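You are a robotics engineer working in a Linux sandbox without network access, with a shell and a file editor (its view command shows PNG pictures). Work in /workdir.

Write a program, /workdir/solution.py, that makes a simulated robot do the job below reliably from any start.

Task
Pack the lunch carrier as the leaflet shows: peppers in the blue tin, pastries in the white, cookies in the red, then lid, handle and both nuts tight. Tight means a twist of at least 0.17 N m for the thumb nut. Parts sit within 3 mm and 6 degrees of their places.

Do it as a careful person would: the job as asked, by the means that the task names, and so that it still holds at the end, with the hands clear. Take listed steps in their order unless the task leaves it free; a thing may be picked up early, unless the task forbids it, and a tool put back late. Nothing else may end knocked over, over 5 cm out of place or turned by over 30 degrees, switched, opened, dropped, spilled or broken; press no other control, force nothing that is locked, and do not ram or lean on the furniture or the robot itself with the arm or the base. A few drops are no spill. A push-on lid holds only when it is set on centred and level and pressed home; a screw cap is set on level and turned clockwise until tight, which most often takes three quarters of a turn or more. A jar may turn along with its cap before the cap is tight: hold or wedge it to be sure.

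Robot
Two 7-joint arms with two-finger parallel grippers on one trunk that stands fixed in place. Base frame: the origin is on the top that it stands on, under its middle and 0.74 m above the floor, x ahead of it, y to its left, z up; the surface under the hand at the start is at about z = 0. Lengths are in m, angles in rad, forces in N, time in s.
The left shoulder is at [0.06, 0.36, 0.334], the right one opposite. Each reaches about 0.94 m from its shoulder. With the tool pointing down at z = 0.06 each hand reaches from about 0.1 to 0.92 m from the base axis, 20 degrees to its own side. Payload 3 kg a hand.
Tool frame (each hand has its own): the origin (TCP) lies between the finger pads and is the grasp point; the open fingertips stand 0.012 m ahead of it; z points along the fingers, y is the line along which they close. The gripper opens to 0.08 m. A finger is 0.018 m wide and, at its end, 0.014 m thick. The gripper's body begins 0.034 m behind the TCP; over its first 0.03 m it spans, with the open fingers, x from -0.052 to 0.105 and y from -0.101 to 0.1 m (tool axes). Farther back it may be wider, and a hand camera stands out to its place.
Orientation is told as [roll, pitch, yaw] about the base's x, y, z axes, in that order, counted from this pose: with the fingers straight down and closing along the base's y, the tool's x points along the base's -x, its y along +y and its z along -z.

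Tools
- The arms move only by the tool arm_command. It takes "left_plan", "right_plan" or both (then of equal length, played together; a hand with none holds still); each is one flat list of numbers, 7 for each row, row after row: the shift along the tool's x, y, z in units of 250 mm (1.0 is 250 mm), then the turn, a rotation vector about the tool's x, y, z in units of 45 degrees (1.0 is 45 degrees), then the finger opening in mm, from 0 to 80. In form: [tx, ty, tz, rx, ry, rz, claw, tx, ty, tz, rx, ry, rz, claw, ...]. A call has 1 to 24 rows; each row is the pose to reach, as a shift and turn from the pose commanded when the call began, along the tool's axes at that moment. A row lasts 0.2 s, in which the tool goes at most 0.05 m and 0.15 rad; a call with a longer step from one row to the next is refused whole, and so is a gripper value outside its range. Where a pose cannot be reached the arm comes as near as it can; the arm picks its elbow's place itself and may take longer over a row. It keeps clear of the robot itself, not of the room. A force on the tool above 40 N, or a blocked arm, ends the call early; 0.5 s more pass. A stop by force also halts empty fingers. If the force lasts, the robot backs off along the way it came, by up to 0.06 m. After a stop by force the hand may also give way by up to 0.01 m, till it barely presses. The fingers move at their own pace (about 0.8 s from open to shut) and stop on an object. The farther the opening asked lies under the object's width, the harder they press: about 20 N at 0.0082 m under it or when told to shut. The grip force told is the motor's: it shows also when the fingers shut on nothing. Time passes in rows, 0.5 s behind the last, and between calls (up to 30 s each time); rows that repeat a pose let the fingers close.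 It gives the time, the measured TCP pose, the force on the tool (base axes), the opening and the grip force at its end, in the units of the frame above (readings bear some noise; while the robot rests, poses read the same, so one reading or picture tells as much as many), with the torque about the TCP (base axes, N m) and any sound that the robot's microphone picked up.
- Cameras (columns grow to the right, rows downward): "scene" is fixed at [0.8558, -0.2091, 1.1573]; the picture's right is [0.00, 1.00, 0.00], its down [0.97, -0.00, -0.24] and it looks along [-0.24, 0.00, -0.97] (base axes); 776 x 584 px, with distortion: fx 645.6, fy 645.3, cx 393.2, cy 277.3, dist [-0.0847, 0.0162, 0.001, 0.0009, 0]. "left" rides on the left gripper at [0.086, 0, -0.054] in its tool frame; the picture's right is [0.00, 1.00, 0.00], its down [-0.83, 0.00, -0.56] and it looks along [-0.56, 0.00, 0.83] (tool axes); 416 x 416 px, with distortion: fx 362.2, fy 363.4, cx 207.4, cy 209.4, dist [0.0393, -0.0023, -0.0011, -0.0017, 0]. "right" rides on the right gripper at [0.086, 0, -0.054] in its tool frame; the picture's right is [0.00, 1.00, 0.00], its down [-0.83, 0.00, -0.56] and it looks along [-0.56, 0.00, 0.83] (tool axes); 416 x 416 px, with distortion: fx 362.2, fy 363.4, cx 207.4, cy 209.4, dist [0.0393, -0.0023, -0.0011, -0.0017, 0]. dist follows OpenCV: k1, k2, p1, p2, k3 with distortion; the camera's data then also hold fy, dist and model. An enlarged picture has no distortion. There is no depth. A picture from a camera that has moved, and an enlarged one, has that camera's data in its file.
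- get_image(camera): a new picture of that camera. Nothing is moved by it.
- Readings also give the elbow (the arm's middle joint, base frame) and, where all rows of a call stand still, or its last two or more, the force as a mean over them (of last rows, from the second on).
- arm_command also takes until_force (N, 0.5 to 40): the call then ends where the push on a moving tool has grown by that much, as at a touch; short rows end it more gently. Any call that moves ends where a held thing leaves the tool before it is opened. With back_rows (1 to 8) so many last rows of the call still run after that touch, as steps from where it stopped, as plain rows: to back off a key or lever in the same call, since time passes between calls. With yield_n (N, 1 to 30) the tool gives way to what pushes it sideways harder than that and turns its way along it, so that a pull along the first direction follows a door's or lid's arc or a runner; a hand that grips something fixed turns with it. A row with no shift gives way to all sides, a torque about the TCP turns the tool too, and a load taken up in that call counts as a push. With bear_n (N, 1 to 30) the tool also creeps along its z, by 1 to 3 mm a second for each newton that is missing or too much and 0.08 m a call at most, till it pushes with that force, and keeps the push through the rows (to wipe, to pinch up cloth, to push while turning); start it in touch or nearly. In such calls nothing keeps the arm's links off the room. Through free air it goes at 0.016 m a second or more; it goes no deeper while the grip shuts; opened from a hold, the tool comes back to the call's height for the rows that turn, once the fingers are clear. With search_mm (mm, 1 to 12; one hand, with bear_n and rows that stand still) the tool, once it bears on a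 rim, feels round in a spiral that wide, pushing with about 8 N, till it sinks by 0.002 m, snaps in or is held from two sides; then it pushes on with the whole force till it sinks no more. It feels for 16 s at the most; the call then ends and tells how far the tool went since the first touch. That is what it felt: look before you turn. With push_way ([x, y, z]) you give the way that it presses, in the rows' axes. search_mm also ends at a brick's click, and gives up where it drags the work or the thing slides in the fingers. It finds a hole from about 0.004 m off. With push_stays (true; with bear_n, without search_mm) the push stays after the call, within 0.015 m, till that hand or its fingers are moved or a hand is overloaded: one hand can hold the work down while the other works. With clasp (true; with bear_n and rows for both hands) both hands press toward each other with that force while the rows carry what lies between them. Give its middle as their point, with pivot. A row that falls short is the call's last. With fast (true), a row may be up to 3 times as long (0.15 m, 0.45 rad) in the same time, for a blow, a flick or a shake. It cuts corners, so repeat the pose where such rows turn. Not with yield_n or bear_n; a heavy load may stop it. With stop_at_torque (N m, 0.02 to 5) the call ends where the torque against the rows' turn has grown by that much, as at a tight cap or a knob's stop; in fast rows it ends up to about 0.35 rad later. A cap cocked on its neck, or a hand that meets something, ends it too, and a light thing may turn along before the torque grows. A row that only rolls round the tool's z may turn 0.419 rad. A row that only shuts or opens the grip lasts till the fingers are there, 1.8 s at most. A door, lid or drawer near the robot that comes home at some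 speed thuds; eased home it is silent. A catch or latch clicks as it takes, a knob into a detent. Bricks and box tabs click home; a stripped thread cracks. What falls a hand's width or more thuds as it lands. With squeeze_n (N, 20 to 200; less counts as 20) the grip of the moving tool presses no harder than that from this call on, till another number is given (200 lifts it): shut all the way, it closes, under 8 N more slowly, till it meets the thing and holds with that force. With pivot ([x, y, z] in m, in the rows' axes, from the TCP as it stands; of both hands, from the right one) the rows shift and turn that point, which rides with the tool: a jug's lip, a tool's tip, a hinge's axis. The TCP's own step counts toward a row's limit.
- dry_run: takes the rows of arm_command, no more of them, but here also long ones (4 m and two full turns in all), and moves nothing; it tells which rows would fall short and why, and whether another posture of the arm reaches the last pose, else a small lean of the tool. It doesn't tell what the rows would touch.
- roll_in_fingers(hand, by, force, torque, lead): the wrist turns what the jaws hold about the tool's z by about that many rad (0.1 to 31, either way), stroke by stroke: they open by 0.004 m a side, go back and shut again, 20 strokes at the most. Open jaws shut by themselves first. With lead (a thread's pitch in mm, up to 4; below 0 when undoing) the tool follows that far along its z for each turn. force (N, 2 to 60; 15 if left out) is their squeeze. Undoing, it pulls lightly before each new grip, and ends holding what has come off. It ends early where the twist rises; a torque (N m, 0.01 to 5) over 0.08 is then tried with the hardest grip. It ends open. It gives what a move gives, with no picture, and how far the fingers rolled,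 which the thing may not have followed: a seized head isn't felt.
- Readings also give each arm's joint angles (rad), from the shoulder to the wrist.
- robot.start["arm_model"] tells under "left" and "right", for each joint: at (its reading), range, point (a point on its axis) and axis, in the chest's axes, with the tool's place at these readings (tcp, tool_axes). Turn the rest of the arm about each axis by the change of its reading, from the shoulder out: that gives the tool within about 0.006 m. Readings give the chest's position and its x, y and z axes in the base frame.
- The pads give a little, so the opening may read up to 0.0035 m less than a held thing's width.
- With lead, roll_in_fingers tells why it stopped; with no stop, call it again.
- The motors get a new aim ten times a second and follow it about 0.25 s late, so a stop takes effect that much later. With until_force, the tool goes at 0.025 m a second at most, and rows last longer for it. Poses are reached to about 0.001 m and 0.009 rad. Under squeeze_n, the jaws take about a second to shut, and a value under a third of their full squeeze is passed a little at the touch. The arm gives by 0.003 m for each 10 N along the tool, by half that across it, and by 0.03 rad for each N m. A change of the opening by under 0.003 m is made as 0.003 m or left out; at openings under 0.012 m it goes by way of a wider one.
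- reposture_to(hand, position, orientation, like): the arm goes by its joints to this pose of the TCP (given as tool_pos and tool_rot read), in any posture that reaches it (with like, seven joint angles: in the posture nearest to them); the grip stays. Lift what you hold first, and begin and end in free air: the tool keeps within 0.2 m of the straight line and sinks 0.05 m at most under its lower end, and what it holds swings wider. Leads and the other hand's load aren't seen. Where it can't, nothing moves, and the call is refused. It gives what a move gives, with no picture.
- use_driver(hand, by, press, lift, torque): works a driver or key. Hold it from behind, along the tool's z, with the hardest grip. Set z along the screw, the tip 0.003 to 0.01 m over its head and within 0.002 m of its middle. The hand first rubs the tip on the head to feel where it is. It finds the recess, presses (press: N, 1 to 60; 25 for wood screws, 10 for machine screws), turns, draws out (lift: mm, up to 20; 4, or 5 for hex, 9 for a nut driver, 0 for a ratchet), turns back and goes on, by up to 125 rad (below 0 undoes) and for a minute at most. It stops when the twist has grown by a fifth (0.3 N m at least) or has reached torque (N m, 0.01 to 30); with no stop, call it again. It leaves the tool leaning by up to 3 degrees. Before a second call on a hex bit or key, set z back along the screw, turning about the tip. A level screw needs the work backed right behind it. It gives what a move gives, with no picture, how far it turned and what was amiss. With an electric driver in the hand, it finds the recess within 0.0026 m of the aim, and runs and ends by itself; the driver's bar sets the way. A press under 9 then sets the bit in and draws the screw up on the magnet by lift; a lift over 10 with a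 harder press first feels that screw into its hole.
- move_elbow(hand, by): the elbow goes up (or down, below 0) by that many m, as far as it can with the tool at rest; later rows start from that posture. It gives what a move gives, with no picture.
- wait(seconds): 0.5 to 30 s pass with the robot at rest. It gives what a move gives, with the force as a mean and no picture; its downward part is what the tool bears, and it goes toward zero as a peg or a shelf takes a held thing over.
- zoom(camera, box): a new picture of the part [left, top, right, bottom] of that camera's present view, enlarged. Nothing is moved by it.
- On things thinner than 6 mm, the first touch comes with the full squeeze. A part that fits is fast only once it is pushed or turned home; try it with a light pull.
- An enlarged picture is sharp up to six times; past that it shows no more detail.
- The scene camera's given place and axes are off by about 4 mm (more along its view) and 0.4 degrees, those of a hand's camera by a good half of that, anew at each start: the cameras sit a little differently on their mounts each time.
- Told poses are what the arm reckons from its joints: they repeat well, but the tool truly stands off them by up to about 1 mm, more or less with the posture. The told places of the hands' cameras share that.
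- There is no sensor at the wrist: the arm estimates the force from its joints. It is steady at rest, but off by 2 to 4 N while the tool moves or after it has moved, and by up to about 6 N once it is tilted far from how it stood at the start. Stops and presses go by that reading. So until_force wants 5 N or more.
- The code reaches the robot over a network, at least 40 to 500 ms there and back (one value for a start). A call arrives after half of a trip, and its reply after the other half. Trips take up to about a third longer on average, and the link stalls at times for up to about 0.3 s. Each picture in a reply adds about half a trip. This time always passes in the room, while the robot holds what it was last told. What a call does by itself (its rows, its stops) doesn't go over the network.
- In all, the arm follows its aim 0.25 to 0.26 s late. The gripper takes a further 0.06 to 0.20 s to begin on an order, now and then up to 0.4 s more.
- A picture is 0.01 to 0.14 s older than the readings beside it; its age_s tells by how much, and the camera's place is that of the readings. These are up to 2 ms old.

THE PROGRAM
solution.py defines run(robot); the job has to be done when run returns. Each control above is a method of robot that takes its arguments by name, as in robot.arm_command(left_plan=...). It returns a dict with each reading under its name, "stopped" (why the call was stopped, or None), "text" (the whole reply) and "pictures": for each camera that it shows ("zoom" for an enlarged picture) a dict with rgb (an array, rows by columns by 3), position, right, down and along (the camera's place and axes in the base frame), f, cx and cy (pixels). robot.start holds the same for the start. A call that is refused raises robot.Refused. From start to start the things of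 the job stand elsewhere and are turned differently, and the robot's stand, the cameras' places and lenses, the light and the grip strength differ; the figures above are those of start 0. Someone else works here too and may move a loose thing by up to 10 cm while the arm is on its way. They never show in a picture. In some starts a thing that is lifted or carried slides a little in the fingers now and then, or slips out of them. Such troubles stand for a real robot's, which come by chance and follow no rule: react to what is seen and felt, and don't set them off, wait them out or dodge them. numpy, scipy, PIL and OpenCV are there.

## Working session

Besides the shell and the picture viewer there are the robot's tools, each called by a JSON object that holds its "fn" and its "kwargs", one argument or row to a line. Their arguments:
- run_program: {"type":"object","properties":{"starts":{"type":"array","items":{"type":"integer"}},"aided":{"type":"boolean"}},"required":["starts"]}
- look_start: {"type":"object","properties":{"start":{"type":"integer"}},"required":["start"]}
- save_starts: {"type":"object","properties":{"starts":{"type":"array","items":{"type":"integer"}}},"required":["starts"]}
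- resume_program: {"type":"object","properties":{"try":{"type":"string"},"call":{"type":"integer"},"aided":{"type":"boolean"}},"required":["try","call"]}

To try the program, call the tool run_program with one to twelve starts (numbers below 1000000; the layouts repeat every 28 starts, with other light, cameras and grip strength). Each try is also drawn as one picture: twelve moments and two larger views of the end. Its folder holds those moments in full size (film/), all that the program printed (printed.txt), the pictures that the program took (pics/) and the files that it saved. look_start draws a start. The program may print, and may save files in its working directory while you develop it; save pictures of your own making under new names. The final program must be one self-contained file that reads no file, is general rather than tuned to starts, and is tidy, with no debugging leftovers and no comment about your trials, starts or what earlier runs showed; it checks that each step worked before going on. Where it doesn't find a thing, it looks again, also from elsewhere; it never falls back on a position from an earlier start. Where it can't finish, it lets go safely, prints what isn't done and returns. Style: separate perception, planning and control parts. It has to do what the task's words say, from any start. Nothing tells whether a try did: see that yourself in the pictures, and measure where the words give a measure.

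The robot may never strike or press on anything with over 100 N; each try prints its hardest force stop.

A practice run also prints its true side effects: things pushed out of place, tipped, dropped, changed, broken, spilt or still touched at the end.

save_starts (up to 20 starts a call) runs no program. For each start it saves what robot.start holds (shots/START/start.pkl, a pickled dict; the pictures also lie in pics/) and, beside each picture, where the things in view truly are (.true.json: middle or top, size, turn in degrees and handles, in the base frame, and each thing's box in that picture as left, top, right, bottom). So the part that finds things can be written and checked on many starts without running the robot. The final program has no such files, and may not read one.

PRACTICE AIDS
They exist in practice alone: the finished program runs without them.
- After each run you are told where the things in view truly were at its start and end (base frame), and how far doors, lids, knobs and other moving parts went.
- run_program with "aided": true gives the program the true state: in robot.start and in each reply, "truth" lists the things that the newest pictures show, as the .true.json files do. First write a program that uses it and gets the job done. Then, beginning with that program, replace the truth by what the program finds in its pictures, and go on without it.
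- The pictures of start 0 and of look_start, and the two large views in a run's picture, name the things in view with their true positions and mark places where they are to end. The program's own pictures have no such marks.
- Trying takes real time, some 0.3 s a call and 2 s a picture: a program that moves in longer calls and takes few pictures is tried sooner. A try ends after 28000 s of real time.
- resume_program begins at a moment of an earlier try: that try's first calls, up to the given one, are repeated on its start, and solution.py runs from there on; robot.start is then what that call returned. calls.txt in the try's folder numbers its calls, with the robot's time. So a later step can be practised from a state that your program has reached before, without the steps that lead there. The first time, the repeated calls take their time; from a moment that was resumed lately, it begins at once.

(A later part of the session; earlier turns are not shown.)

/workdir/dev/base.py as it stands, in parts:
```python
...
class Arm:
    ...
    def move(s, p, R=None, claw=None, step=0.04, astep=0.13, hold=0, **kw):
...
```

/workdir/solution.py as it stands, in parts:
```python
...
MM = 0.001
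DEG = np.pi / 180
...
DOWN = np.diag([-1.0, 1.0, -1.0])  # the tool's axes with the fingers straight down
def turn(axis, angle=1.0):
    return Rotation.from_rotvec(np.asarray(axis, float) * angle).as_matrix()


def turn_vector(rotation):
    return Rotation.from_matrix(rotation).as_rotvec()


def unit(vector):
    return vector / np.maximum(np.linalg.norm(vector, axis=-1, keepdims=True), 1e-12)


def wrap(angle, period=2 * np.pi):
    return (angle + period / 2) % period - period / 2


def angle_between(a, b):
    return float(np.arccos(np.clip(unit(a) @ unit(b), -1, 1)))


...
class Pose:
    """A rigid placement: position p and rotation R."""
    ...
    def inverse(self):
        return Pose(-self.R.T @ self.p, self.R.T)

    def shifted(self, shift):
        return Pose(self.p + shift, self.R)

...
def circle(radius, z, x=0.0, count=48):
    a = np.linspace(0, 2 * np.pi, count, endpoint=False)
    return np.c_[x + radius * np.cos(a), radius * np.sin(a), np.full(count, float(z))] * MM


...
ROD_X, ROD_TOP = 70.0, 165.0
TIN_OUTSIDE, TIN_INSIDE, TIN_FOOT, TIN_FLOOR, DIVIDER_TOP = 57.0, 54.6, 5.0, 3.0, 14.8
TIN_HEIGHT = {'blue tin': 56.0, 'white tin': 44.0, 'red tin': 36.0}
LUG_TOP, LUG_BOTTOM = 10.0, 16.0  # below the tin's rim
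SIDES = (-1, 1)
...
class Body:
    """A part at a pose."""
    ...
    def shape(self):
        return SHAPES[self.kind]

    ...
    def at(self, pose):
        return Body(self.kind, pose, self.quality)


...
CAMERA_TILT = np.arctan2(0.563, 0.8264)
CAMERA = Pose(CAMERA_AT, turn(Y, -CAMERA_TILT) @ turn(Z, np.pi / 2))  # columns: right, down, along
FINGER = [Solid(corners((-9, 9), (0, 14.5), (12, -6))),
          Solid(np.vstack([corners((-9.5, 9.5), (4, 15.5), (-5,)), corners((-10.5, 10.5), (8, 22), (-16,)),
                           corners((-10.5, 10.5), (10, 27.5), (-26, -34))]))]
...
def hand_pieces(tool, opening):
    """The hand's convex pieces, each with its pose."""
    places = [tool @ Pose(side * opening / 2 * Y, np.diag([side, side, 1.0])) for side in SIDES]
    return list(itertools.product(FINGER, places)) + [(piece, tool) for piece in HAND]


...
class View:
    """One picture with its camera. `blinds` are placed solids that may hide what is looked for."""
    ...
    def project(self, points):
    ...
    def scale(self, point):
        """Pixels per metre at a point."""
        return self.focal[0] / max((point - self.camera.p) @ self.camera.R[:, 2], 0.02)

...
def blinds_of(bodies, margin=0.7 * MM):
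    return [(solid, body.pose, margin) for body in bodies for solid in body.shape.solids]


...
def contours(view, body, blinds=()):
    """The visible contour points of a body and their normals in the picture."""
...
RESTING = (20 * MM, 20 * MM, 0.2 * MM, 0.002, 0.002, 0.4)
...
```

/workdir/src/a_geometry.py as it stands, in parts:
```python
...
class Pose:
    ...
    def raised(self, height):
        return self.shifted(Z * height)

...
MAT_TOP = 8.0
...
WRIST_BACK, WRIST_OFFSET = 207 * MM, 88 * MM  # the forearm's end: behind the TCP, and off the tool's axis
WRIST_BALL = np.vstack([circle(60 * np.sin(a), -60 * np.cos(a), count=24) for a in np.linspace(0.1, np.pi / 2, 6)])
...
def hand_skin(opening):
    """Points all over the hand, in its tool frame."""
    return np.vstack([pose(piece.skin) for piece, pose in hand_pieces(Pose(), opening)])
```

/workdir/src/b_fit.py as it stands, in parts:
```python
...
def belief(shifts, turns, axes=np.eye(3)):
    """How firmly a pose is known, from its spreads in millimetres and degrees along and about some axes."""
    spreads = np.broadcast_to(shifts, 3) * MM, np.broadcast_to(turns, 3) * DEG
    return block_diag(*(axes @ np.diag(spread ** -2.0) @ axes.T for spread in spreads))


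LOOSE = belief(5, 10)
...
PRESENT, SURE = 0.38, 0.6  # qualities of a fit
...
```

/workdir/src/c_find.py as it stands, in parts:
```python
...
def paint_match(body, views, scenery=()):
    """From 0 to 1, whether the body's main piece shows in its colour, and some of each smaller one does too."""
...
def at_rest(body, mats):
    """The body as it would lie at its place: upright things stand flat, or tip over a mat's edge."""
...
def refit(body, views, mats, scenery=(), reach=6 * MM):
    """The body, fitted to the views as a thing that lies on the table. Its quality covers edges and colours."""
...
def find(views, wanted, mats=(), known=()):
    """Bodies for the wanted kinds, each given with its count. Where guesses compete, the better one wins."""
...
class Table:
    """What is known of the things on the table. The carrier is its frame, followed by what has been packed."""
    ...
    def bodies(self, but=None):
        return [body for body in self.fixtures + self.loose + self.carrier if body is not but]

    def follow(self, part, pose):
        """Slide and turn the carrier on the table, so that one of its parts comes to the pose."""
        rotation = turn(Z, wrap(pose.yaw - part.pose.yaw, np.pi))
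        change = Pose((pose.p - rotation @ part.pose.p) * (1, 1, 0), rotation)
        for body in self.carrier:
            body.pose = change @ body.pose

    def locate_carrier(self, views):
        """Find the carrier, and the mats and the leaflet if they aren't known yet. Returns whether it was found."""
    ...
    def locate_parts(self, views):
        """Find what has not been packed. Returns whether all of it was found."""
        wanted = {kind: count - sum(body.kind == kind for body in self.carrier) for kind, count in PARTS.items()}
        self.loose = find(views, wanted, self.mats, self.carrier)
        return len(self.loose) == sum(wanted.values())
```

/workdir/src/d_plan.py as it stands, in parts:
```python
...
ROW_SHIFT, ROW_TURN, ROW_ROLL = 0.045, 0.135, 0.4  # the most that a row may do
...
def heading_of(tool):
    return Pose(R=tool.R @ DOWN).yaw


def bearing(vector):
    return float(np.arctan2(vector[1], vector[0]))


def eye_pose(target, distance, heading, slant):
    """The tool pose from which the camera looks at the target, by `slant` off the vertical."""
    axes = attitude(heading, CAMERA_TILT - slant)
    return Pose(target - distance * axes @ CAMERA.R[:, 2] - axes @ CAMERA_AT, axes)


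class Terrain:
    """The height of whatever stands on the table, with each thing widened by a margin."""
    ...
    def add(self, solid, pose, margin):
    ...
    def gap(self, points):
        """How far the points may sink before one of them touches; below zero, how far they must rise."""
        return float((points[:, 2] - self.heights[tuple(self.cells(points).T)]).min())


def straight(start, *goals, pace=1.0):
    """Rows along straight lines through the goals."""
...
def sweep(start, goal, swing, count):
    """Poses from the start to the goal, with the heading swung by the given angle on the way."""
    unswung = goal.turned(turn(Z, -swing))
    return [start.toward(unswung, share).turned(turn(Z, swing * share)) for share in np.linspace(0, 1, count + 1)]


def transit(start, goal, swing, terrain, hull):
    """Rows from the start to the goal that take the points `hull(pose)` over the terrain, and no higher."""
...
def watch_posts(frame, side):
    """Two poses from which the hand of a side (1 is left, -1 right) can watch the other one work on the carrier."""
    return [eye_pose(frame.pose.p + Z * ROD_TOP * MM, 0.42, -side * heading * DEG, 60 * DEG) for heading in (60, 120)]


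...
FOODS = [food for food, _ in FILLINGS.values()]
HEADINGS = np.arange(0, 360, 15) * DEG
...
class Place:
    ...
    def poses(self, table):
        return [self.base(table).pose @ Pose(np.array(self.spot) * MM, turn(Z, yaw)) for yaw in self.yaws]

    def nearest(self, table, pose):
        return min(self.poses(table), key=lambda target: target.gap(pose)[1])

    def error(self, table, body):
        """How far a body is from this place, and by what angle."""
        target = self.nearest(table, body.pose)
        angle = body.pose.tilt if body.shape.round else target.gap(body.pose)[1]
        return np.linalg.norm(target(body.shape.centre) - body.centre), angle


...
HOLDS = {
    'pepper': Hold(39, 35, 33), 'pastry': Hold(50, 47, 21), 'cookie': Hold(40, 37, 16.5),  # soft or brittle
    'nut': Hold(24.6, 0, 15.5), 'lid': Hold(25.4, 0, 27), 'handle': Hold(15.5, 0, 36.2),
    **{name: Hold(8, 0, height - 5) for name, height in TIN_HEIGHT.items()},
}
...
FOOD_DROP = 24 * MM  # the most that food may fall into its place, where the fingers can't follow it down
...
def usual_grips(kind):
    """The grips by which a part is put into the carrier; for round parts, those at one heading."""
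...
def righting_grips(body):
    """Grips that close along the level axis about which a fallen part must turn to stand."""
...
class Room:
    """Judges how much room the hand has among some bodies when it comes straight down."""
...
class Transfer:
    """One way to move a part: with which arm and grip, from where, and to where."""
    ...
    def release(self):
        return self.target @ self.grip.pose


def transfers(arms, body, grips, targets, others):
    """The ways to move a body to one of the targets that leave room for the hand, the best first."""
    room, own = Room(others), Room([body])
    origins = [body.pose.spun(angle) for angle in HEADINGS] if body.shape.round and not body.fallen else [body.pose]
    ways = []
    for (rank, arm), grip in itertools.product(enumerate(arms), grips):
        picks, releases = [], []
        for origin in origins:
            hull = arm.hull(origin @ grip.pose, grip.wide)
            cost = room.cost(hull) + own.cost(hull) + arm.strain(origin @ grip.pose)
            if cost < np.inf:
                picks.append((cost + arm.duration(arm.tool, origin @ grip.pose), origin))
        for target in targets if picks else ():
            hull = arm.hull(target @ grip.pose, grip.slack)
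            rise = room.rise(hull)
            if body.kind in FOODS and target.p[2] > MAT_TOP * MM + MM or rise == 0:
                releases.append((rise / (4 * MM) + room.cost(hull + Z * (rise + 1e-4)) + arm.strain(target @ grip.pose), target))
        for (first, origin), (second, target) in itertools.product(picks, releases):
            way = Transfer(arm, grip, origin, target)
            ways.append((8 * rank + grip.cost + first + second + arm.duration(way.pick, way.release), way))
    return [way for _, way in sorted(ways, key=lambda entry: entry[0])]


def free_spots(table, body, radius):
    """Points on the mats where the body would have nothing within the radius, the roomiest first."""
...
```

```bash
cd /workdir; python3 - <<'EOF'
p='src/d_plan.py'; s=open(p).read()
s=s.replace('''def transfers(arms, body, grips, targets, others):
    """The ways to move a body to one of the targets that leave room for the hand, the best first."""''','''def transfers(arms, body, grips, targets, others, drop=0.0):
    """The ways to bring a body to a target, or to at most `drop` over it, that leave room for the hand. Best first."""''')
s=s.replace("            if body.kind in FOODS and target.p[2] > MAT_TOP * MM + MM or rise == 0:\n","            if rise <= drop:\n")
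open(p,'w').write(s)
EOF
cat > src/e_control.py <<'EOF'

# ======================================================================================================
# Control: routes to arm commands
# ======================================================================================================

ROWS_PER_CALL = 24
WRIST_MIDDLE, WRIST_SPAN = -45 * DEG, 164 * DEG  # the last joint's range, to either side of its middle
TOUCH = 6.0  # newtons


class Mishap(Exception):
    """A step did not go as planned."""


class Arm:
    """One arm: its latest readings, its camera and what it carries."""

    def __init__(self, robot, side):
        self.robot, self.side = robot, side
        self.sign = 1 if side == 'left' else -1
        self.shoulder = np.array(robot.start['chest position']) + robot.start['arm_model'][side]['point'][0]
        self.lens = robot.start['pictures'][side]
        self.parking = Pose(self.shoulder + (0.42, self.sign * 0.14, 0.02), DOWN)
        self.mount = None  # the correction of the camera's told place, once it is calibrated
        self.other = None
        self.load = None  # the carried body, with its pose in the tool frame
        self.transfer = None  # how it was taken
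        self.read(robot.start)
        self.claw = self.opening

    def read(self, reply):
        angles = Rotation.from_euler('xyz', reply[f'{self.side}_tool_rot'])
        self.tool = Pose(reply[f'{self.side}_tool_pos'], angles.as_matrix() @ DOWN)
        self.opening = reply[f'{self.side}_gripper_width']
        self.force = np.array(reply[f'{self.side}_ft_force'])
        self.torque = np.array(reply[f'{self.side}_ft_torque'])
        self.joints = np.array(reply[f'{self.side}_joint angles'])

    @property
    def carried(self):
        return self.load and self.load.at(self.tool @ self.load.pose)

    def hold(self, body):
        self.load = body.at(self.tool.inverse() @ body.pose)

    def bringing(self, target):
        """The tool pose that brings the load to a pose. A round load keeps the spin at which it was taken."""
        return target @ self.load.pose.inverse()

    def hull(self, tool, opening=None):
        """Points all over the hand and under the wrist; with no opening given, over the load too."""
        axis, back = tool.R[:, 2], tool(-Z * WRIST_BACK)
        forearm = self.shoulder + 0.25 * (back - self.shoulder) + 0.3 * Z - back
        wrist = WRIST_BALL + back + WRIST_OFFSET * unit(forearm - forearm @ axis * axis)
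        points = [wrist, tool(hand_skin(opening or max(self.opening, self.claw)))]
        if self.load and opening is None:
            points.append(tool(self.load.skin))
        return np.vstack(points)

    def distance(self, point):
        return float(np.linalg.norm((point - self.shoulder)[:2]))

    def wrist(self, tool):
        """About how far the last joint would stand off the middle of its range at a pose."""
        return wrap(self.sign * (heading_of(tool) - bearing(tool.p - self.shoulder)) - WRIST_MIDDLE)

    def swing(self, goal):
        """By how much the heading must change on the way to the goal, keeping within the wrist's range."""
        now = self.joints[6] - WRIST_MIDDLE
        now += wrap(self.wrist(self.tool) - now)
        sideways = wrap(bearing(goal.p - self.shoulder) - bearing(self.tool.p - self.shoulder))
        return self.sign * (self.wrist(goal) - now) + sideways

    def duration(self, start, goal):
        return 0.2 * max(np.linalg.norm(goal.p - start.p) / ROW_SHIFT, abs(self.wrist(goal) - self.wrist(start)) / ROW_TURN)

    def strain(self, tool):
        """A charge, comparable to seconds, for a pose near the arm's limits."""
        stretch = np.linalg.norm(tool(-Z * WRIST_BACK) - self.shoulder)
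        return np.inf if stretch > 0.84 else 30 * max(0, abs(self.wrist(tool)) - WRIST_SPAN + 0.35) + 100 * max(0, stretch - 0.72)

    def is_at(self, goal, distance=6 * MM, angle=2 * DEG):
        return all(np.less(self.tool.gap(goal), (distance, angle)))

    def plan(self, route):
        """A route's poses as rows, counted from where the tool stands. A number in a route sets the fingers."""
        rows, back, pose, claw, spin = [], self.tool.inverse(), self.tool, self.claw, np.zeros(3)
        for item in route:
            pose, claw = (item, claw) if isinstance(item, Pose) else (pose, item)
            step = back @ pose
            short = turn_vector(step.R)
            spin = min(short, short - 2 * np.pi * unit(short), key=lambda option: np.linalg.norm(option - spin))
            rows.append([*step.p / 0.25, *spin / (45 * DEG), float(np.clip(claw / MM, 0, 80))])
        return rows

    def reaches(self, goal):
        """Whether the arm can get over a pose and then down to it."""
        lead = Pose((*goal.p[:2], max(goal.p[2] + 0.05, 0.21)), goal.R)
        route = sweep(self.tool, lead, self.swing(lead), 10)[1:] + [goal]
        reply = self.robot.dry_run(**{f'{self.side}_plan': np.ravel(self.plan(route)).tolist()})
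        return 'fall short' not in reply['text']

    def run(self, route, **options):
        """Play a route. Returns why it was stopped, if it was."""
        return play({self: route}, **options)

    def go(self, *goals, pace=1.0, **options):
        """Go straight through some poses. Returns why the move was stopped, if it was."""
        for _ in range(3):
            stopped = self.run(straight(self.tool, *goals, pace=pace), **options)
            if not slipped(stopped):
                return stopped
            goals = goals[-1:]
        raise Mishap('the grip does not hold')

    def rise(self, height, pace=1.0):
        if self.go(self.tool.raised(height), pace=pace):
            raise Mishap('the hand is held down')

    def settle(self, goal, point=(0, 0, 0), tolerance=0.3 * MM):
        """Go to a pose nearby, and correct until a point of the tool frame is where it should be."""
        for _ in range(3):
            if self.go(goal, pace=0.7):
                raise Mishap('the hand met something')
            if np.linalg.norm(self.tool(point) - goal(point)) < tolerance and self.is_at(goal, angle=0.4 * DEG):
                break

    def feel(self, *goals, force=TOUCH):
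        """Go straight through some poses, slowly. Returns whether a touch of that force ended the move."""
        return bool(self.go(*goals, pace=0.5, until_force=force))

    def grip(self, kind):
        """Close on a part. Food is held by the opening alone, which is asked for again where the fingers overshoot."""
        claw = HOLDS[kind].claw * MM
        for _ in range(3):
            self.run([claw], squeeze_n=20 if kind in FOODS else 200)
            if self.opening > claw - 1.5 * MM:
                break

    def let_go(self, opening):
        self.run([opening])
        self.load = self.transfer = None

    def blinds(self):
        return [(solid, pose, 2 * MM) for solid, pose in hand_pieces(self.tool, self.opening)]

    def look(self, centre=None, radius=None):
        """A picture from the hand's camera; enlarged round a ball, if one is given."""
        if centre is None:
            picture = self.robot.get_image(camera=self.side)['pictures'][self.side]
        else:
            seen = (self.tool @ CAMERA @ (self.mount or Pose())).inverse()(centre)
            depth, edge = max(seen[2], 0.03), min(self.lens['rgb'].shape[:2])
            half = np.clip(self.lens['f'] * radius / depth * np.linalg.norm(seen) / depth, edge / 12, edge / 2)
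            middle = np.clip(seen[:2] / depth * self.lens['f'] + (self.lens['cx'], self.lens['cy']), half, edge - half)
            box = np.r_[middle - half, middle + half].round().astype(int).tolist()
            picture = self.robot.zoom(camera=self.side, box=box)['pictures']['zoom']
        return View(picture, self.mount, self.blinds()[:2 * len(FINGER)] + self.other.blinds())


def slipped(stopped):
    """Whether a call ended because the grip went slack. A light grip does that without losing its load, too."""
    return 'left the tool' in (stopped or '')


def play(routes, **options):
    """Play one call's worth of the routes of one or both arms together. Returns why it was stopped, if it was."""
    plans = {arm: arm.plan(route[:ROWS_PER_CALL]) for arm, route in routes.items()}
    count = max(map(len, plans.values()))
    flat = {f'{arm.side}_plan': np.ravel(rows + rows[-1:] * (count - len(rows))).tolist() for arm, rows in plans.items()}
    reply = next(iter(plans)).robot.arm_command(**flat, **options)
    for arm, rows in plans.items():
        arm.claw = rows[-1][-1] * MM
        arm.read(reply)
        arm.other.read(reply)
    return reply['stopped']


# ======================================================================================================
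# Control: what the two arms do together, guided by their cameras
# ======================================================================================================

TOURS = (  # what the left and the right camera look at: x, y, the distance, and the slant in degrees
    [((0.48, 0.15, 0.56, 15), (0.46, -0.42, 0.60, 22)), ((0.52, 0.25, 0.45, 0), (0.48, -0.28, 0.52, 0)),
     ((0.52, 0.03, 0.45, 0), (0.50, -0.52, 0.52, 0))],
    [((0.62, 0.00, 0.45, 15), (0.58, -0.60, 0.50, 15)), ((0.60, 0.40, 0.45, 15), (0.55, -0.20, 0.45, 15)),
     ((0.42, 0.35, 0.50, 0), (0.34, -0.30, 0.50, 0))],
)


class Crew:
    """Both arms, and what they know of the table."""

    def __init__(self, robot):
        self.left, self.right = self.arms = Arm(robot, 'left'), Arm(robot, 'right')
        self.left.other, self.right.other = self.right, self.left
        self.table = Table()

    def travel(self, goals):
        """Take one or both hands through free air to their goals."""
        terrain = Terrain(self.table.bodies(), 15 * MM)
        for _ in range(8):
            routes = {arm: transit(arm.tool, goal, arm.swing(goal), terrain, arm.hull) for arm, goal in goals.items()
                      if not arm.is_at(goal, 3 * MM, DEG)}
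            stopped = routes and play(routes)
            if slipped(stopped):
                for arm in routes:
                    if arm.load:
                        self.check_load(arm)
            elif stopped:
                raise Mishap(f'a move was stopped: {stopped}')
            elif all(len(route) <= ROWS_PER_CALL for route in routes.values()):
                break
        if not all(arm.is_at(goal, 15 * MM, 4 * DEG) for arm, goal in goals.items()):
            raise Mishap('a hand did not get to its goal')

    def post(self, arm):
        return min(watch_posts(self.table.frame, arm.sign), key=lambda post: arm.duration(arm.tool, post))

    def make_way(self, arm, points):
        """Take the other hand out of the way of this one, which is going to work at some points."""
        def clear(pose):
            return all(arm.sign * (point - pose.p)[1] > 0.08 and np.linalg.norm((point - pose.p)[:2]) > 0.24 for point in points)

        if not clear(arm.other.tool):
            posts = sorted(watch_posts(self.table.frame, -arm.sign), key=lambda post: arm.other.duration(arm.other.tool, post))
            self.travel({arm.other: next(filter(clear, posts), arm.other.parking)})

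    def watch(self, arm, centre, radius, count):
        """Pictures from one or both of an arm's watch posts."""
        views = []
        for post in sorted(watch_posts(self.table.frame, arm.sign), key=lambda post: arm.duration(arm.tool, post))[:count]:
            if not arm.is_at(post, 20 * MM, 4 * DEG):
                self.travel({arm: post})
            views.append(arm.look(centre, radius))
        return views

    def survey(self):
        """Look the table over, from a second set of places too if need be, and find everything anew."""
        shots = []
        for tour in TOURS:
            for stop in tour:
                self.travel({arm: eye_pose(np.array([x, y, 0]), distance, 0, slant * DEG)
                             for arm, (x, y, distance, slant) in zip(self.arms, stop)})
                shots += [(arm, arm.look()) for arm in self.arms]
            views = [view for _, view in shots]
            if self.table.locate_carrier(views):
                for arm, view in shots:
                    view.mount = arm.mount or self.calibrate(arm)
                if self.table.locate_parts(views):
                    return
        if not self.table.carrier:
            raise Mishap('the frame is not to be seen')

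    def calibrate(self, arm):
        """Find how a camera sits on its mount, by looking at the frame from three sides."""
        frame, views = self.table.frame, []
        self.make_way(arm, [frame.centre + 0.2 * side * Y for side in SIDES])
        for turned, distance in ((80, 0.25), (0, 0.32), (-80, 0.25)):
            heading = bearing(frame.centre - arm.shoulder) + arm.sign * turned * DEG
            self.travel({arm: eye_pose(frame.centre, distance, heading, CAMERA_TILT)})
            views.append(arm.look(frame.centre, 0.115))
        fit([frame], views, [RESTING], 8 * MM, calibrate=True)
        if frame.quality < PRESENT:
            raise Mishap('the frame is not where it was seen')
        arm.mount = views[0].mount
        return arm.mount

    def inspect(self, arm, body):
        """Look at a loose part, or round where it lay, from two sides, and note how it lies now."""
        self.make_way(arm, [body.centre - 0.1 * arm.sign * Y])
        views, ahead = [], bearing(body.centre - arm.shoulder)
        for heading in sorted((ahead - 50 * DEG, ahead + 50 * DEG), key=lambda heading: abs(wrap(heading - heading_of(arm.tool)))):
            self.travel({arm: eye_pose(body.centre, 0.24 + body.shape.radius, heading, 30 * DEG)})
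            views.append(arm.look())
        others = [other for other in self.table.bodies(but=body) if other not in self.table.mats]
        found = find(views, {body.kind: 1}, self.table.mats, others)
        if not found:
            raise Mishap(f'the {body.kind} is not where it was seen')
        body.pose = found[0].pose

    def choose(self, body, grips, targets, drop=0.0):
        """The best way to bring a body to one of the targets that an arm can really go, if there is any."""
        favourite = self.right if body.kind in (*TIN_HEIGHT, 'lid') else self.left
        verdicts = {}

        def within_reach(way, pose):
            key = (way.arm, *pose.p.round(4), *pose.R.round(3).ravel())
            if key not in verdicts and len(verdicts) < 40:
                self.make_way(way.arm, [way.pick.p, way.target.p])
                verdicts[key] = way.arm.reaches(pose)
            return verdicts.get(key)

        ways = transfers((favourite, favourite.other), body, grips, targets, self.table.bodies(but=body), drop)
        return next((way for way in ways if within_reach(way, way.release) and within_reach(way, way.pick)), None)

    def pick(self, body, way):
        """Take a part up. Returns False, with its pose corrected, if it doesn't lie as was thought."""
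        arm, grip = way.arm, way.grip
        lead = (70 if body.kind in TIN_HEIGHT else 45) * MM
        self.make_way(arm, [way.pick.p])
        arm.claw = grip.wide
        self.travel({arm: way.pick.raised(lead)})
        others = [other for other in self.table.bodies(but=body) if other not in self.table.fixtures]
        seen = refit(body.at(way.origin), [arm.look()], self.table.mats, others)
        pick = seen.pose @ grip.pose
        if seen.quality < PRESENT:
            self.inspect(arm, body)
            return False
        body.pose = seen.pose
        if any(np.greater(pick.gap(way.pick), (7 * MM, 10 * DEG))):
            return False
        if arm.feel(pick.raised(lead - 15 * MM), pick):
            arm.rise(lead)
            raise Mishap(f'the fingers met something on their way down to the {body.kind}')
        arm.grip(body.kind)
        self.table.loose.remove(body)
        arm.hold(seen.at(seen.pose.shifted(arm.tool.R[:, 1] * ((arm.tool.p - pick.p) @ arm.tool.R[:, 1]))))
        arm.transfer = Transfer(arm, grip, seen.pose, way.target)
        arm.rise(25 * MM, pace=0.4)
        self.check_load(arm)
        return True

    def check_load(self, arm):
        """See that the load is still in the fingers, and how."""
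        held, view = arm.carried, arm.look()
        fit([held], [view], [belief((2.5, 0.5, 2.5), (1.5, 4, 1.5), arm.tool.R)], 5 * MM)
        if held.quality * paint_match(held, [view]) < PRESENT:
            raise Mishap(f'the {held.kind} is not in the fingers')
        arm.hold(held)

    def set_down(self, arm, target):
        """Stand the load on the table."""
        self.make_way(arm, [target.p])
        self.travel({arm: arm.bringing(target).raised(25 * MM)})
        arm.feel(arm.bringing(target).raised(MM))
        self.table.loose.append(arm.load.at(target))
        arm.let_go(arm.transfer.grip.wide)
        arm.rise(40 * MM)

    def gauge(self, arm, views, base, reach):
        """Measure the load and a part of the carrier in the same pictures, so that the cameras' errors cancel."""
        held, seen = arm.carried, base.at(base.pose)
        scenery = [body for body in self.table.carrier if body is not base]
        fit([held, seen], views, [belief((2.5, 1.5, 2.5), (2.5, 4, 2.5), arm.tool.R), RESTING], reach, scenery)
        if seen.quality < PRESENT:
            raise Mishap('the carrier is not where it was seen')
        if held.quality < PRESENT:
            raise Mishap(f'the {held.kind} is not in the fingers')
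        arm.hold(held)
        self.table.follow(base, seen.pose)

EOF
cat > src/f_job.py <<'EOF'

# ======================================================================================================
# The job
# ======================================================================================================

ATTEMPTS = 4
HOVER = (ROD_TOP + 14) * MM  # the height of a part's base over the carrier, before it goes down
ALLOWED_SHIFT, ALLOWED_TURN = 3 * MM, 6 * DEG
THREAD_PITCH, TIGHT = 1 * MM, 0.28  # newton metres, well over what counts as tight


class Packer(Crew):
    """The steps of the leaflet."""

    def fetch(self, place):
        """Take up a part for a place, standing it up first if it has fallen over. Returns the arm that holds it."""
        inspected = set()
        for _ in range(8):
            spare = [body for body in self.table.loose if body.kind == place.kind]
            if not spare:
                raise Mishap(f'no {place.kind} is to be seen')
            body = min(spare, key=lambda body: body.pose.tilt + np.linalg.norm(body.centre - self.table.frame.centre))
            if body.pose.tilt > 3 * DEG and body not in inspected:
                self.inspect(min(self.arms, key=lambda arm: arm.distance(body.centre)), body)
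                inspected.add(body)
            drop = FOOD_DROP if place.kind in FOODS else 0.0
            way = None if body.fallen else self.choose(body, usual_grips(body.kind), place.poses(self.table), drop)
            if not way:
                self.rearrange(body)
            elif self.pick(body, way):
                return way.arm
        raise Mishap(f'no {place.kind} could be taken up')

    def rearrange(self, body):
        """Stand a part upright on a free spot; if the hand can't, at least move it there as it lies."""
        spots = free_spots(self.table, body, body.shape.radius + 5 * MM)[:6]
        upright = [Pose(spot, turn(Z, yaw)) for spot in spots for yaw in HEADINGS[::2]]
        grips = righting_grips(body) if body.fallen else usual_grips(body.kind)
        way = self.choose(body, grips, upright)
        if not way and body.fallen:
            lying = [at_rest(body.at(Pose(pose.p, pose.R @ body.pose.R)), self.table.mats).pose for pose in upright]
            way = self.choose(body, [grip for grip in grips if (body.pose.R @ grip.pose.R)[2, 2] < -0.95], lying)
        if not way:
            raise Mishap(f'there is no room for the hand at the {body.kind}')
        if self.pick(body, way):
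            self.set_down(way.arm, way.target)

    def target(self, arm, place):
        return place.nearest(self.table, arm.transfer.target)

    def over(self, arm, place, height):
        """The tool pose that holds the load over its place, with its base at a height."""
        target = self.target(arm, place)
        return arm.bringing(target.raised(height - target.p[2]))

    def fill(self, place):
        """Put a piece of food into the topmost tin."""
        arm, tin = self.fetch(place), self.table.top
        self.travel({arm: self.over(arm, place, HOVER), arm.other: self.post(arm.other)})
        side_view = self.watch(arm.other, (tin.centre + arm.tool.p) / 2, 0.12, 1)
        self.gauge(arm, [arm.look(), *side_view], tin, 5 * MM)
        arm.settle(self.over(arm, place, tin.pose.p[2] + (TIN_HEIGHT[tin.kind] + 3) * MM), arm.load.centre, 0.5 * MM)
        goal, slack = arm.bringing(self.target(arm, place)), arm.transfer.grip.slack
        goal = goal.raised(max(1.5 * MM, Room(self.table.carrier).rise(arm.hull(goal, slack))))
        if arm.feel(goal):
            arm.rise(goal.p[2] + 50 * MM - arm.tool.p[2])
            raise Mishap(f'the {place.kind} met something on its way into the {tin.kind}')
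        arm.let_go(slack)
        arm.rise(HOVER + 25 * MM - arm.tool.p[2])
        self.confirm(place, [arm.look(tin.centre, 0.075)])

    def lower(self, arm, place, entry):
        """Line the load up over the height at which it meets the rods, or the tin, and slip it on."""
        watcher, base = arm.other, place.base(self.table)
        self.travel({arm: self.over(arm, place, HOVER), watcher: self.post(watcher)})
        self.gauge(arm, self.watch(watcher, self.table.frame.pose.p + Z * 0.12, 0.15, 1), self.table.top, 6 * MM)
        radius = max(1.25 * arm.load.shape.radius, 35 * MM)
        for _ in range(3):
            arm.settle(self.over(arm, place, entry + 7 * MM), arm.load.centre)
            self.gauge(arm, self.watch(watcher, arm.carried.centre - Z * 10 * MM, radius, 2), base, 3 * MM)
            arm.settle(self.over(arm, place, entry + 4 * MM), arm.load.centre)
            depth = 3 * MM if arm.load.shape.round else 10 * MM
            touched = arm.feel(self.over(arm, place, entry - depth))
            self.gauge(arm, self.watch(watcher, arm.carried.centre - Z * 10 * MM, radius, 1), base, 5 * MM)
            distance, angle = self.over(arm, place, entry - depth).gap(arm.tool)
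            if not touched and distance < 2.5 * MM and angle < 3 * DEG:
                return
            arm.rise(depth + 10 * MM, pace=0.5)
        raise Mishap(f'the {place.kind} does not go on')

    def stack(self, place):
        """Put a tin, the lid or the handle on."""
        arm = self.fetch(place)
        if place.kind == 'lid':
            entry = self.target(arm, place).p[2] + TIN_FOOT * MM
        else:
            entry = (ROD_TOP - (TIN_HEIGHT[place.kind] - LUG_BOTTOM if place.kind in TIN_HEIGHT else 0)) * MM
        self.lower(arm, place, entry)
        seat = self.target(arm, place).p[2]
        arm.feel(arm.tool.raised(seat - 4 * MM - arm.carried.pose.p[2]), force=10)
        arm.let_go(arm.transfer.grip.wide)
        arm.rise(HOVER + 25 * MM - min(arm.tool.p[2], HOVER))
        self.confirm(place, self.watch(arm.other, place.poses(self.table)[0].p + Z * 0.01, 0.11, 2))

    def confirm(self, place, views):
        """Check in some pictures that a part sits in its place, and note it as packed."""
        base = place.base(self.table)
        part, seen = Body(place.kind, place.poses(self.table)[0]), base.at(base.pose)
        scenery = [body for body in self.table.carrier if body is not base]
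        fit([part, seen], views, [LOOSE if len(views) > 1 else RESTING, RESTING], 4 * MM, scenery)
        if seen.quality < PRESENT:
            raise Mishap('the carrier is not where it was seen')
        self.table.follow(base, seen.pose)
        shift, angle = place.error(self.table, part)
        if part.quality < PRESENT or shift > ALLOWED_SHIFT or angle > ALLOWED_TURN:
            raise Mishap(f'the {place.kind} does not sit in its place')
        self.table.carrier.append(part)

    def screw(self, place):
        raise Mishap('not written yet')

    def pack(self, place):
        step = self.fill if place.kind in FOODS else self.screw if place.kind == 'nut' else self.stack
        step(place)


def run(robot):
    packer = Packer(robot)
    packer.survey()
    for place in leaflet_order():
        packer.pack(place)
EOF
cat > dev/wrap.py <<'EOF'


# ---------------------------------------------------------------- development wrapper
import base64, pickle, time, sys, traceback
np.set_printoptions(precision=2, suppress=True, linewidth=200)
CALLS, CLOCK, SHOT = [0], [0.0], [0]
def fmt(b): return f"{b.kind} p={np.round(b.pose.p*1000,2)} yaw={b.pose.yaw/DEG:.1f} tilt={b.pose.tilt/DEG:.1f} q={b.quality:.2f}"
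LOG = open('log.txt', 'w')
def log(*a): print(f'[{CALLS[0]:4d} {CLOCK[0]:6.1f}]', *a, file=LOG, flush=True)
def say(*a): log(*a); print(f'[{CALLS[0]} {CLOCK[0]:.0f}]', *a)
def draw(view, bodies, scenery=(), k=2):
    im = cv2.resize(np.ascontiguousarray(view.rgb[:, :, ::-1]), None, fx=k, fy=k, interpolation=cv2.INTER_CUBIC)
    for b in bodies:
        P, N = contours(view, b, blinds_of([o for o in (*bodies, *scenery) if o is not b]))
        for u in (view.project(P) if len(P) else ()):
            cv2.circle(im, tuple(np.round(((u + 0.5) * k - 0.5) * 16).astype(int)), 14, (0, 255, 0), -1, cv2.LINE_AA, 4)
    return im
class Spy:
    def __init__(self, robot, start): self._r, self.start, self.Refused = robot, start, robot.Refused
    def __getattr__(self, name):
        def call(**kw):
            r = getattr(self._r, name)(**kw)
            CALLS[0] += 1; CLOCK[0] = r.get('time_s', CLOCK[0])
            if name == 'dry_run':
                if 'fall short' in r['text']: log('   dry', list(kw), r['text'][:160].replace('\n', ' '))
            elif name not in ('get_image', 'zoom'):
                sides = [s for s in ('left', 'right') if f'{s}_plan' in kw or kw.get('hand') == s]
                extra = [l for l in r['text'].splitlines() if not l.startswith(('left', 'right', 'chest', 'time'))]
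                log('   ', name[:3], {k: len(v) // 7 if 'plan' in k else v for k, v in kw.items()},
                    *[f"{s[0]} {np.array(r[s + '_tool_pos']) * 1000} F{np.array(r[s + '_ft_force'])} Tz{r[s + '_ft_torque'][2]} w{r[s + '_gripper_width'] * 1000:.1f}/{r[s + '_gripper_force']}" for s in sides],
                    (r['stopped'] or '')[-110:], ' '.join(extra)[:200] if not r['stopped'] or len(extra) > 1 else '')
            return r
        return call
_fit = fit
def fit(bodies, views, beliefs, reach=4 * MM, scenery=(), calibrate=False):
    caller = sys._getframe(1).f_code.co_name
    if caller == 'refit' and sys._getframe(2).f_code.co_name == 'pick': caller = 'pick'
    before = [b.at(b.pose) for b in bodies]
    _fit(bodies, views, beliefs, reach, scenery, calibrate)
    if caller not in ('refit', 'find_again'):
        SHOT[0] += 1
        log(f' fit{SHOT[0]:03d}', caller, '|', ' | '.join(f'{fmt(b)} d={(b.centre - a.centre) / MM} r={turn_vector(b.pose.R @ a.pose.R.T) / DEG}' for a, b in zip(before, bodies)),
            'slips', [np.round(v.slip / v.scale(bodies[0].centre) / MM, 1).tolist() for v in views] if len(views) > 1 else '',
            ('mount', views[0].mount.p / MM, turn_vector(views[0].mount.R) / DEG) if calibrate else '')
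        if not (caller == 'pick' and reach > 3 * MM):
            cv2.imwrite(f'fit{SHOT[0]:03d}_{caller}.jpg', np.hstack([cv2.resize(draw(v, bodies, scenery), (832, 832)) for v in views]), [cv2.IMWRITE_JPEG_QUALITY, 88])
def traced(cls, name, describe=lambda *a: ''):
    inner = getattr(cls, name)
    def outer(self, *a, **k):
        log(name, *[x.kind if hasattr(x, 'kind') else x.side if hasattr(x, 'side') else '' for x in a])
        t = time.process_time()
        try: out = inner(self, *a, **k)
        except Mishap as m:
            if not getattr(m, 'told', 0): say('MISHAP in', name, m); m.told = 1
            raise
        text = describe(self, out, *a)
        if text: log(name, '->', text, f'cpu {time.process_time() - t:.1f}')
        return out
    setattr(cls, name, outer)
def way_text(self, w, *a):
    if not w: return 'none'
    return f'{w.arm.side} pick {w.pick.p / MM} h{heading_of(w.pick) / DEG:.0f} lean {angle_between(w.pick.R[:, 2], -Z) / DEG:.0f} release {w.release.p / MM} h{heading_of(w.release) / DEG:.0f} lean {angle_between(w.release.R[:, 2], -Z) / DEG:.0f} gripcost {w.grip.cost}'
traced(Crew, 'choose', way_text)
traced(Crew, 'survey', lambda self, out: '\n' + '\n'.join(fmt(b) for b in self.table.bodies()))
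traced(Crew, 'inspect', lambda self, out, arm, body: fmt(body))
traced(Crew, 'pick', lambda self, out, *a: str(out))
traced(Crew, 'set_down')
traced(Crew, 'gauge', lambda self, out, arm, *a: f'load in tool {arm.load.pose.p / MM} nominal {arm.transfer.grip.pose.inverse().p / MM} rot {turn_vector(arm.load.pose.R @ arm.transfer.grip.pose.R) / DEG}')
traced(Packer, 'confirm', lambda self, out, place, *a: f'rel {place.base(self.table).pose.inverse()(self.table.carrier[-1].pose.p) / MM} want {place.spot} error {place.error(self.table, self.table.carrier[-1])[0] / MM:.1f} mm {place.error(self.table, self.table.carrier[-1])[1] / DEG:.1f} deg')
for _n in ('fetch', 'rearrange', 'lower', 'fill', 'stack', 'screw', 'recover'):
    if hasattr(Packer, _n): traced(Packer, _n)
def plain(b): return (b.kind, b.pose.p.tolist(), b.pose.R.tolist())
def unplain(t): return Body(t[0], Pose(t[1], t[2]))
def checkpoint(self):
    st = self.left.robot.start
    state = dict(calls=CALLS[0], shot=SHOT[0], table={k: [plain(b) for b in getattr(self.table, k)] for k in ('fixtures', 'loose', 'carrier')},
                 arms={a.side: (a.mount.p.tolist(), a.mount.R.tolist(), float(a.claw)) for a in self.arms},
                 start={'chest position': list(st['chest position']), 'arm_model': st['arm_model'],
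                        'lens': {s: {k: st['pictures'][s][k] for k in ('f', 'cx', 'cy')} for s in ('left', 'right')}})
    open(f'state{len(self.table.carrier):02d}.txt', 'w').write(repr(state))
_pack = Packer.pack
def pack(self, place):
    n = len(self.table.carrier)
    if n <= SKIP.pop(0) if SKIP else False: return
    if not any(a.load for a in self.arms): checkpoint(self)
    log('=====', n, place.kind, place.spot)
    if n >= STOP_AT: raise SystemExit
    _pack(self, place)
    say('packed', place.kind)
Packer.pack = pack
SKIP = []
_run = run
def run(robot):
    global leaflet_order
    start = dict(robot.start)
    if STATE:
        CALLS[0], SHOT[0] = STATE['calls'], STATE['shot']
        start.update({k: v for k, v in STATE['start'].items() if k != 'lens'})
        start['pictures'] = {s: dict(v, rgb=np.zeros((416, 416, 3))) for s, v in STATE['start']['lens'].items()}
        _survey, _order = Crew.survey, leaflet_order
        def first_survey(self):
            Crew.survey = _survey
            for k, v in STATE['table'].items(): setattr(self.table, k, [unplain(t) for t in v])
            for a in self.arms:
                p, R, a.claw = STATE['arms'][a.side]; a.mount = Pose(p, R)
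                a.read(robot.wait(seconds=0.5)) if 'left_joint angles' not in robot.start else None
        Crew.survey = first_survey
        leaflet_order = lambda: _order()[len(STATE['table']['carrier']) - 1:]
    try: _run(Spy(robot, start))
    except SystemExit: say('stopped as asked')
    except Exception: log(traceback.format_exc()); print(traceback.format_exc()[-600:])
    say('end')
EOF
cat > dev/build.py <<'EOF'
"""build.py [stop_at] [state file] [extra file]"""
import sys, glob
a = sys.argv[1:] + [''] * 3
src = ''.join(open(f).read() for f in sorted(glob.glob('/workdir/src/[a-z]_*.py')))
if a[0] != 'final':
    src += f"\nSTOP_AT = {a[0] or 99}\nSTATE = {open(a[1]).read() if a[1] not in ('', '-') else None}\n"
    if a[2]: src += open(a[2]).read()
    src += open('/workdir/dev/wrap.py').read()
open('/workdir/solution.py', 'w').write(src)
compile(src, 'solution.py', 'exec')
EOF
sed -i 's/    if n <= SKIP.pop(0) if SKIP else False: return\n//' dev/wrap.py
python3 dev/build.py 4 && wc solution.py; cat runs/013_start0/calls.txt | head
```

```text
 1684  9953 83181 solution.py
1 2.4 s arm_command
2 2.6 s get_image
3 2.8 s get_image
4 5.5 s arm_command
5 5.6 s get_image
6 5.8 s get_image
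7 8.5 s arm_command
8 8.6 s get_image
9 8.9 s get_image
```

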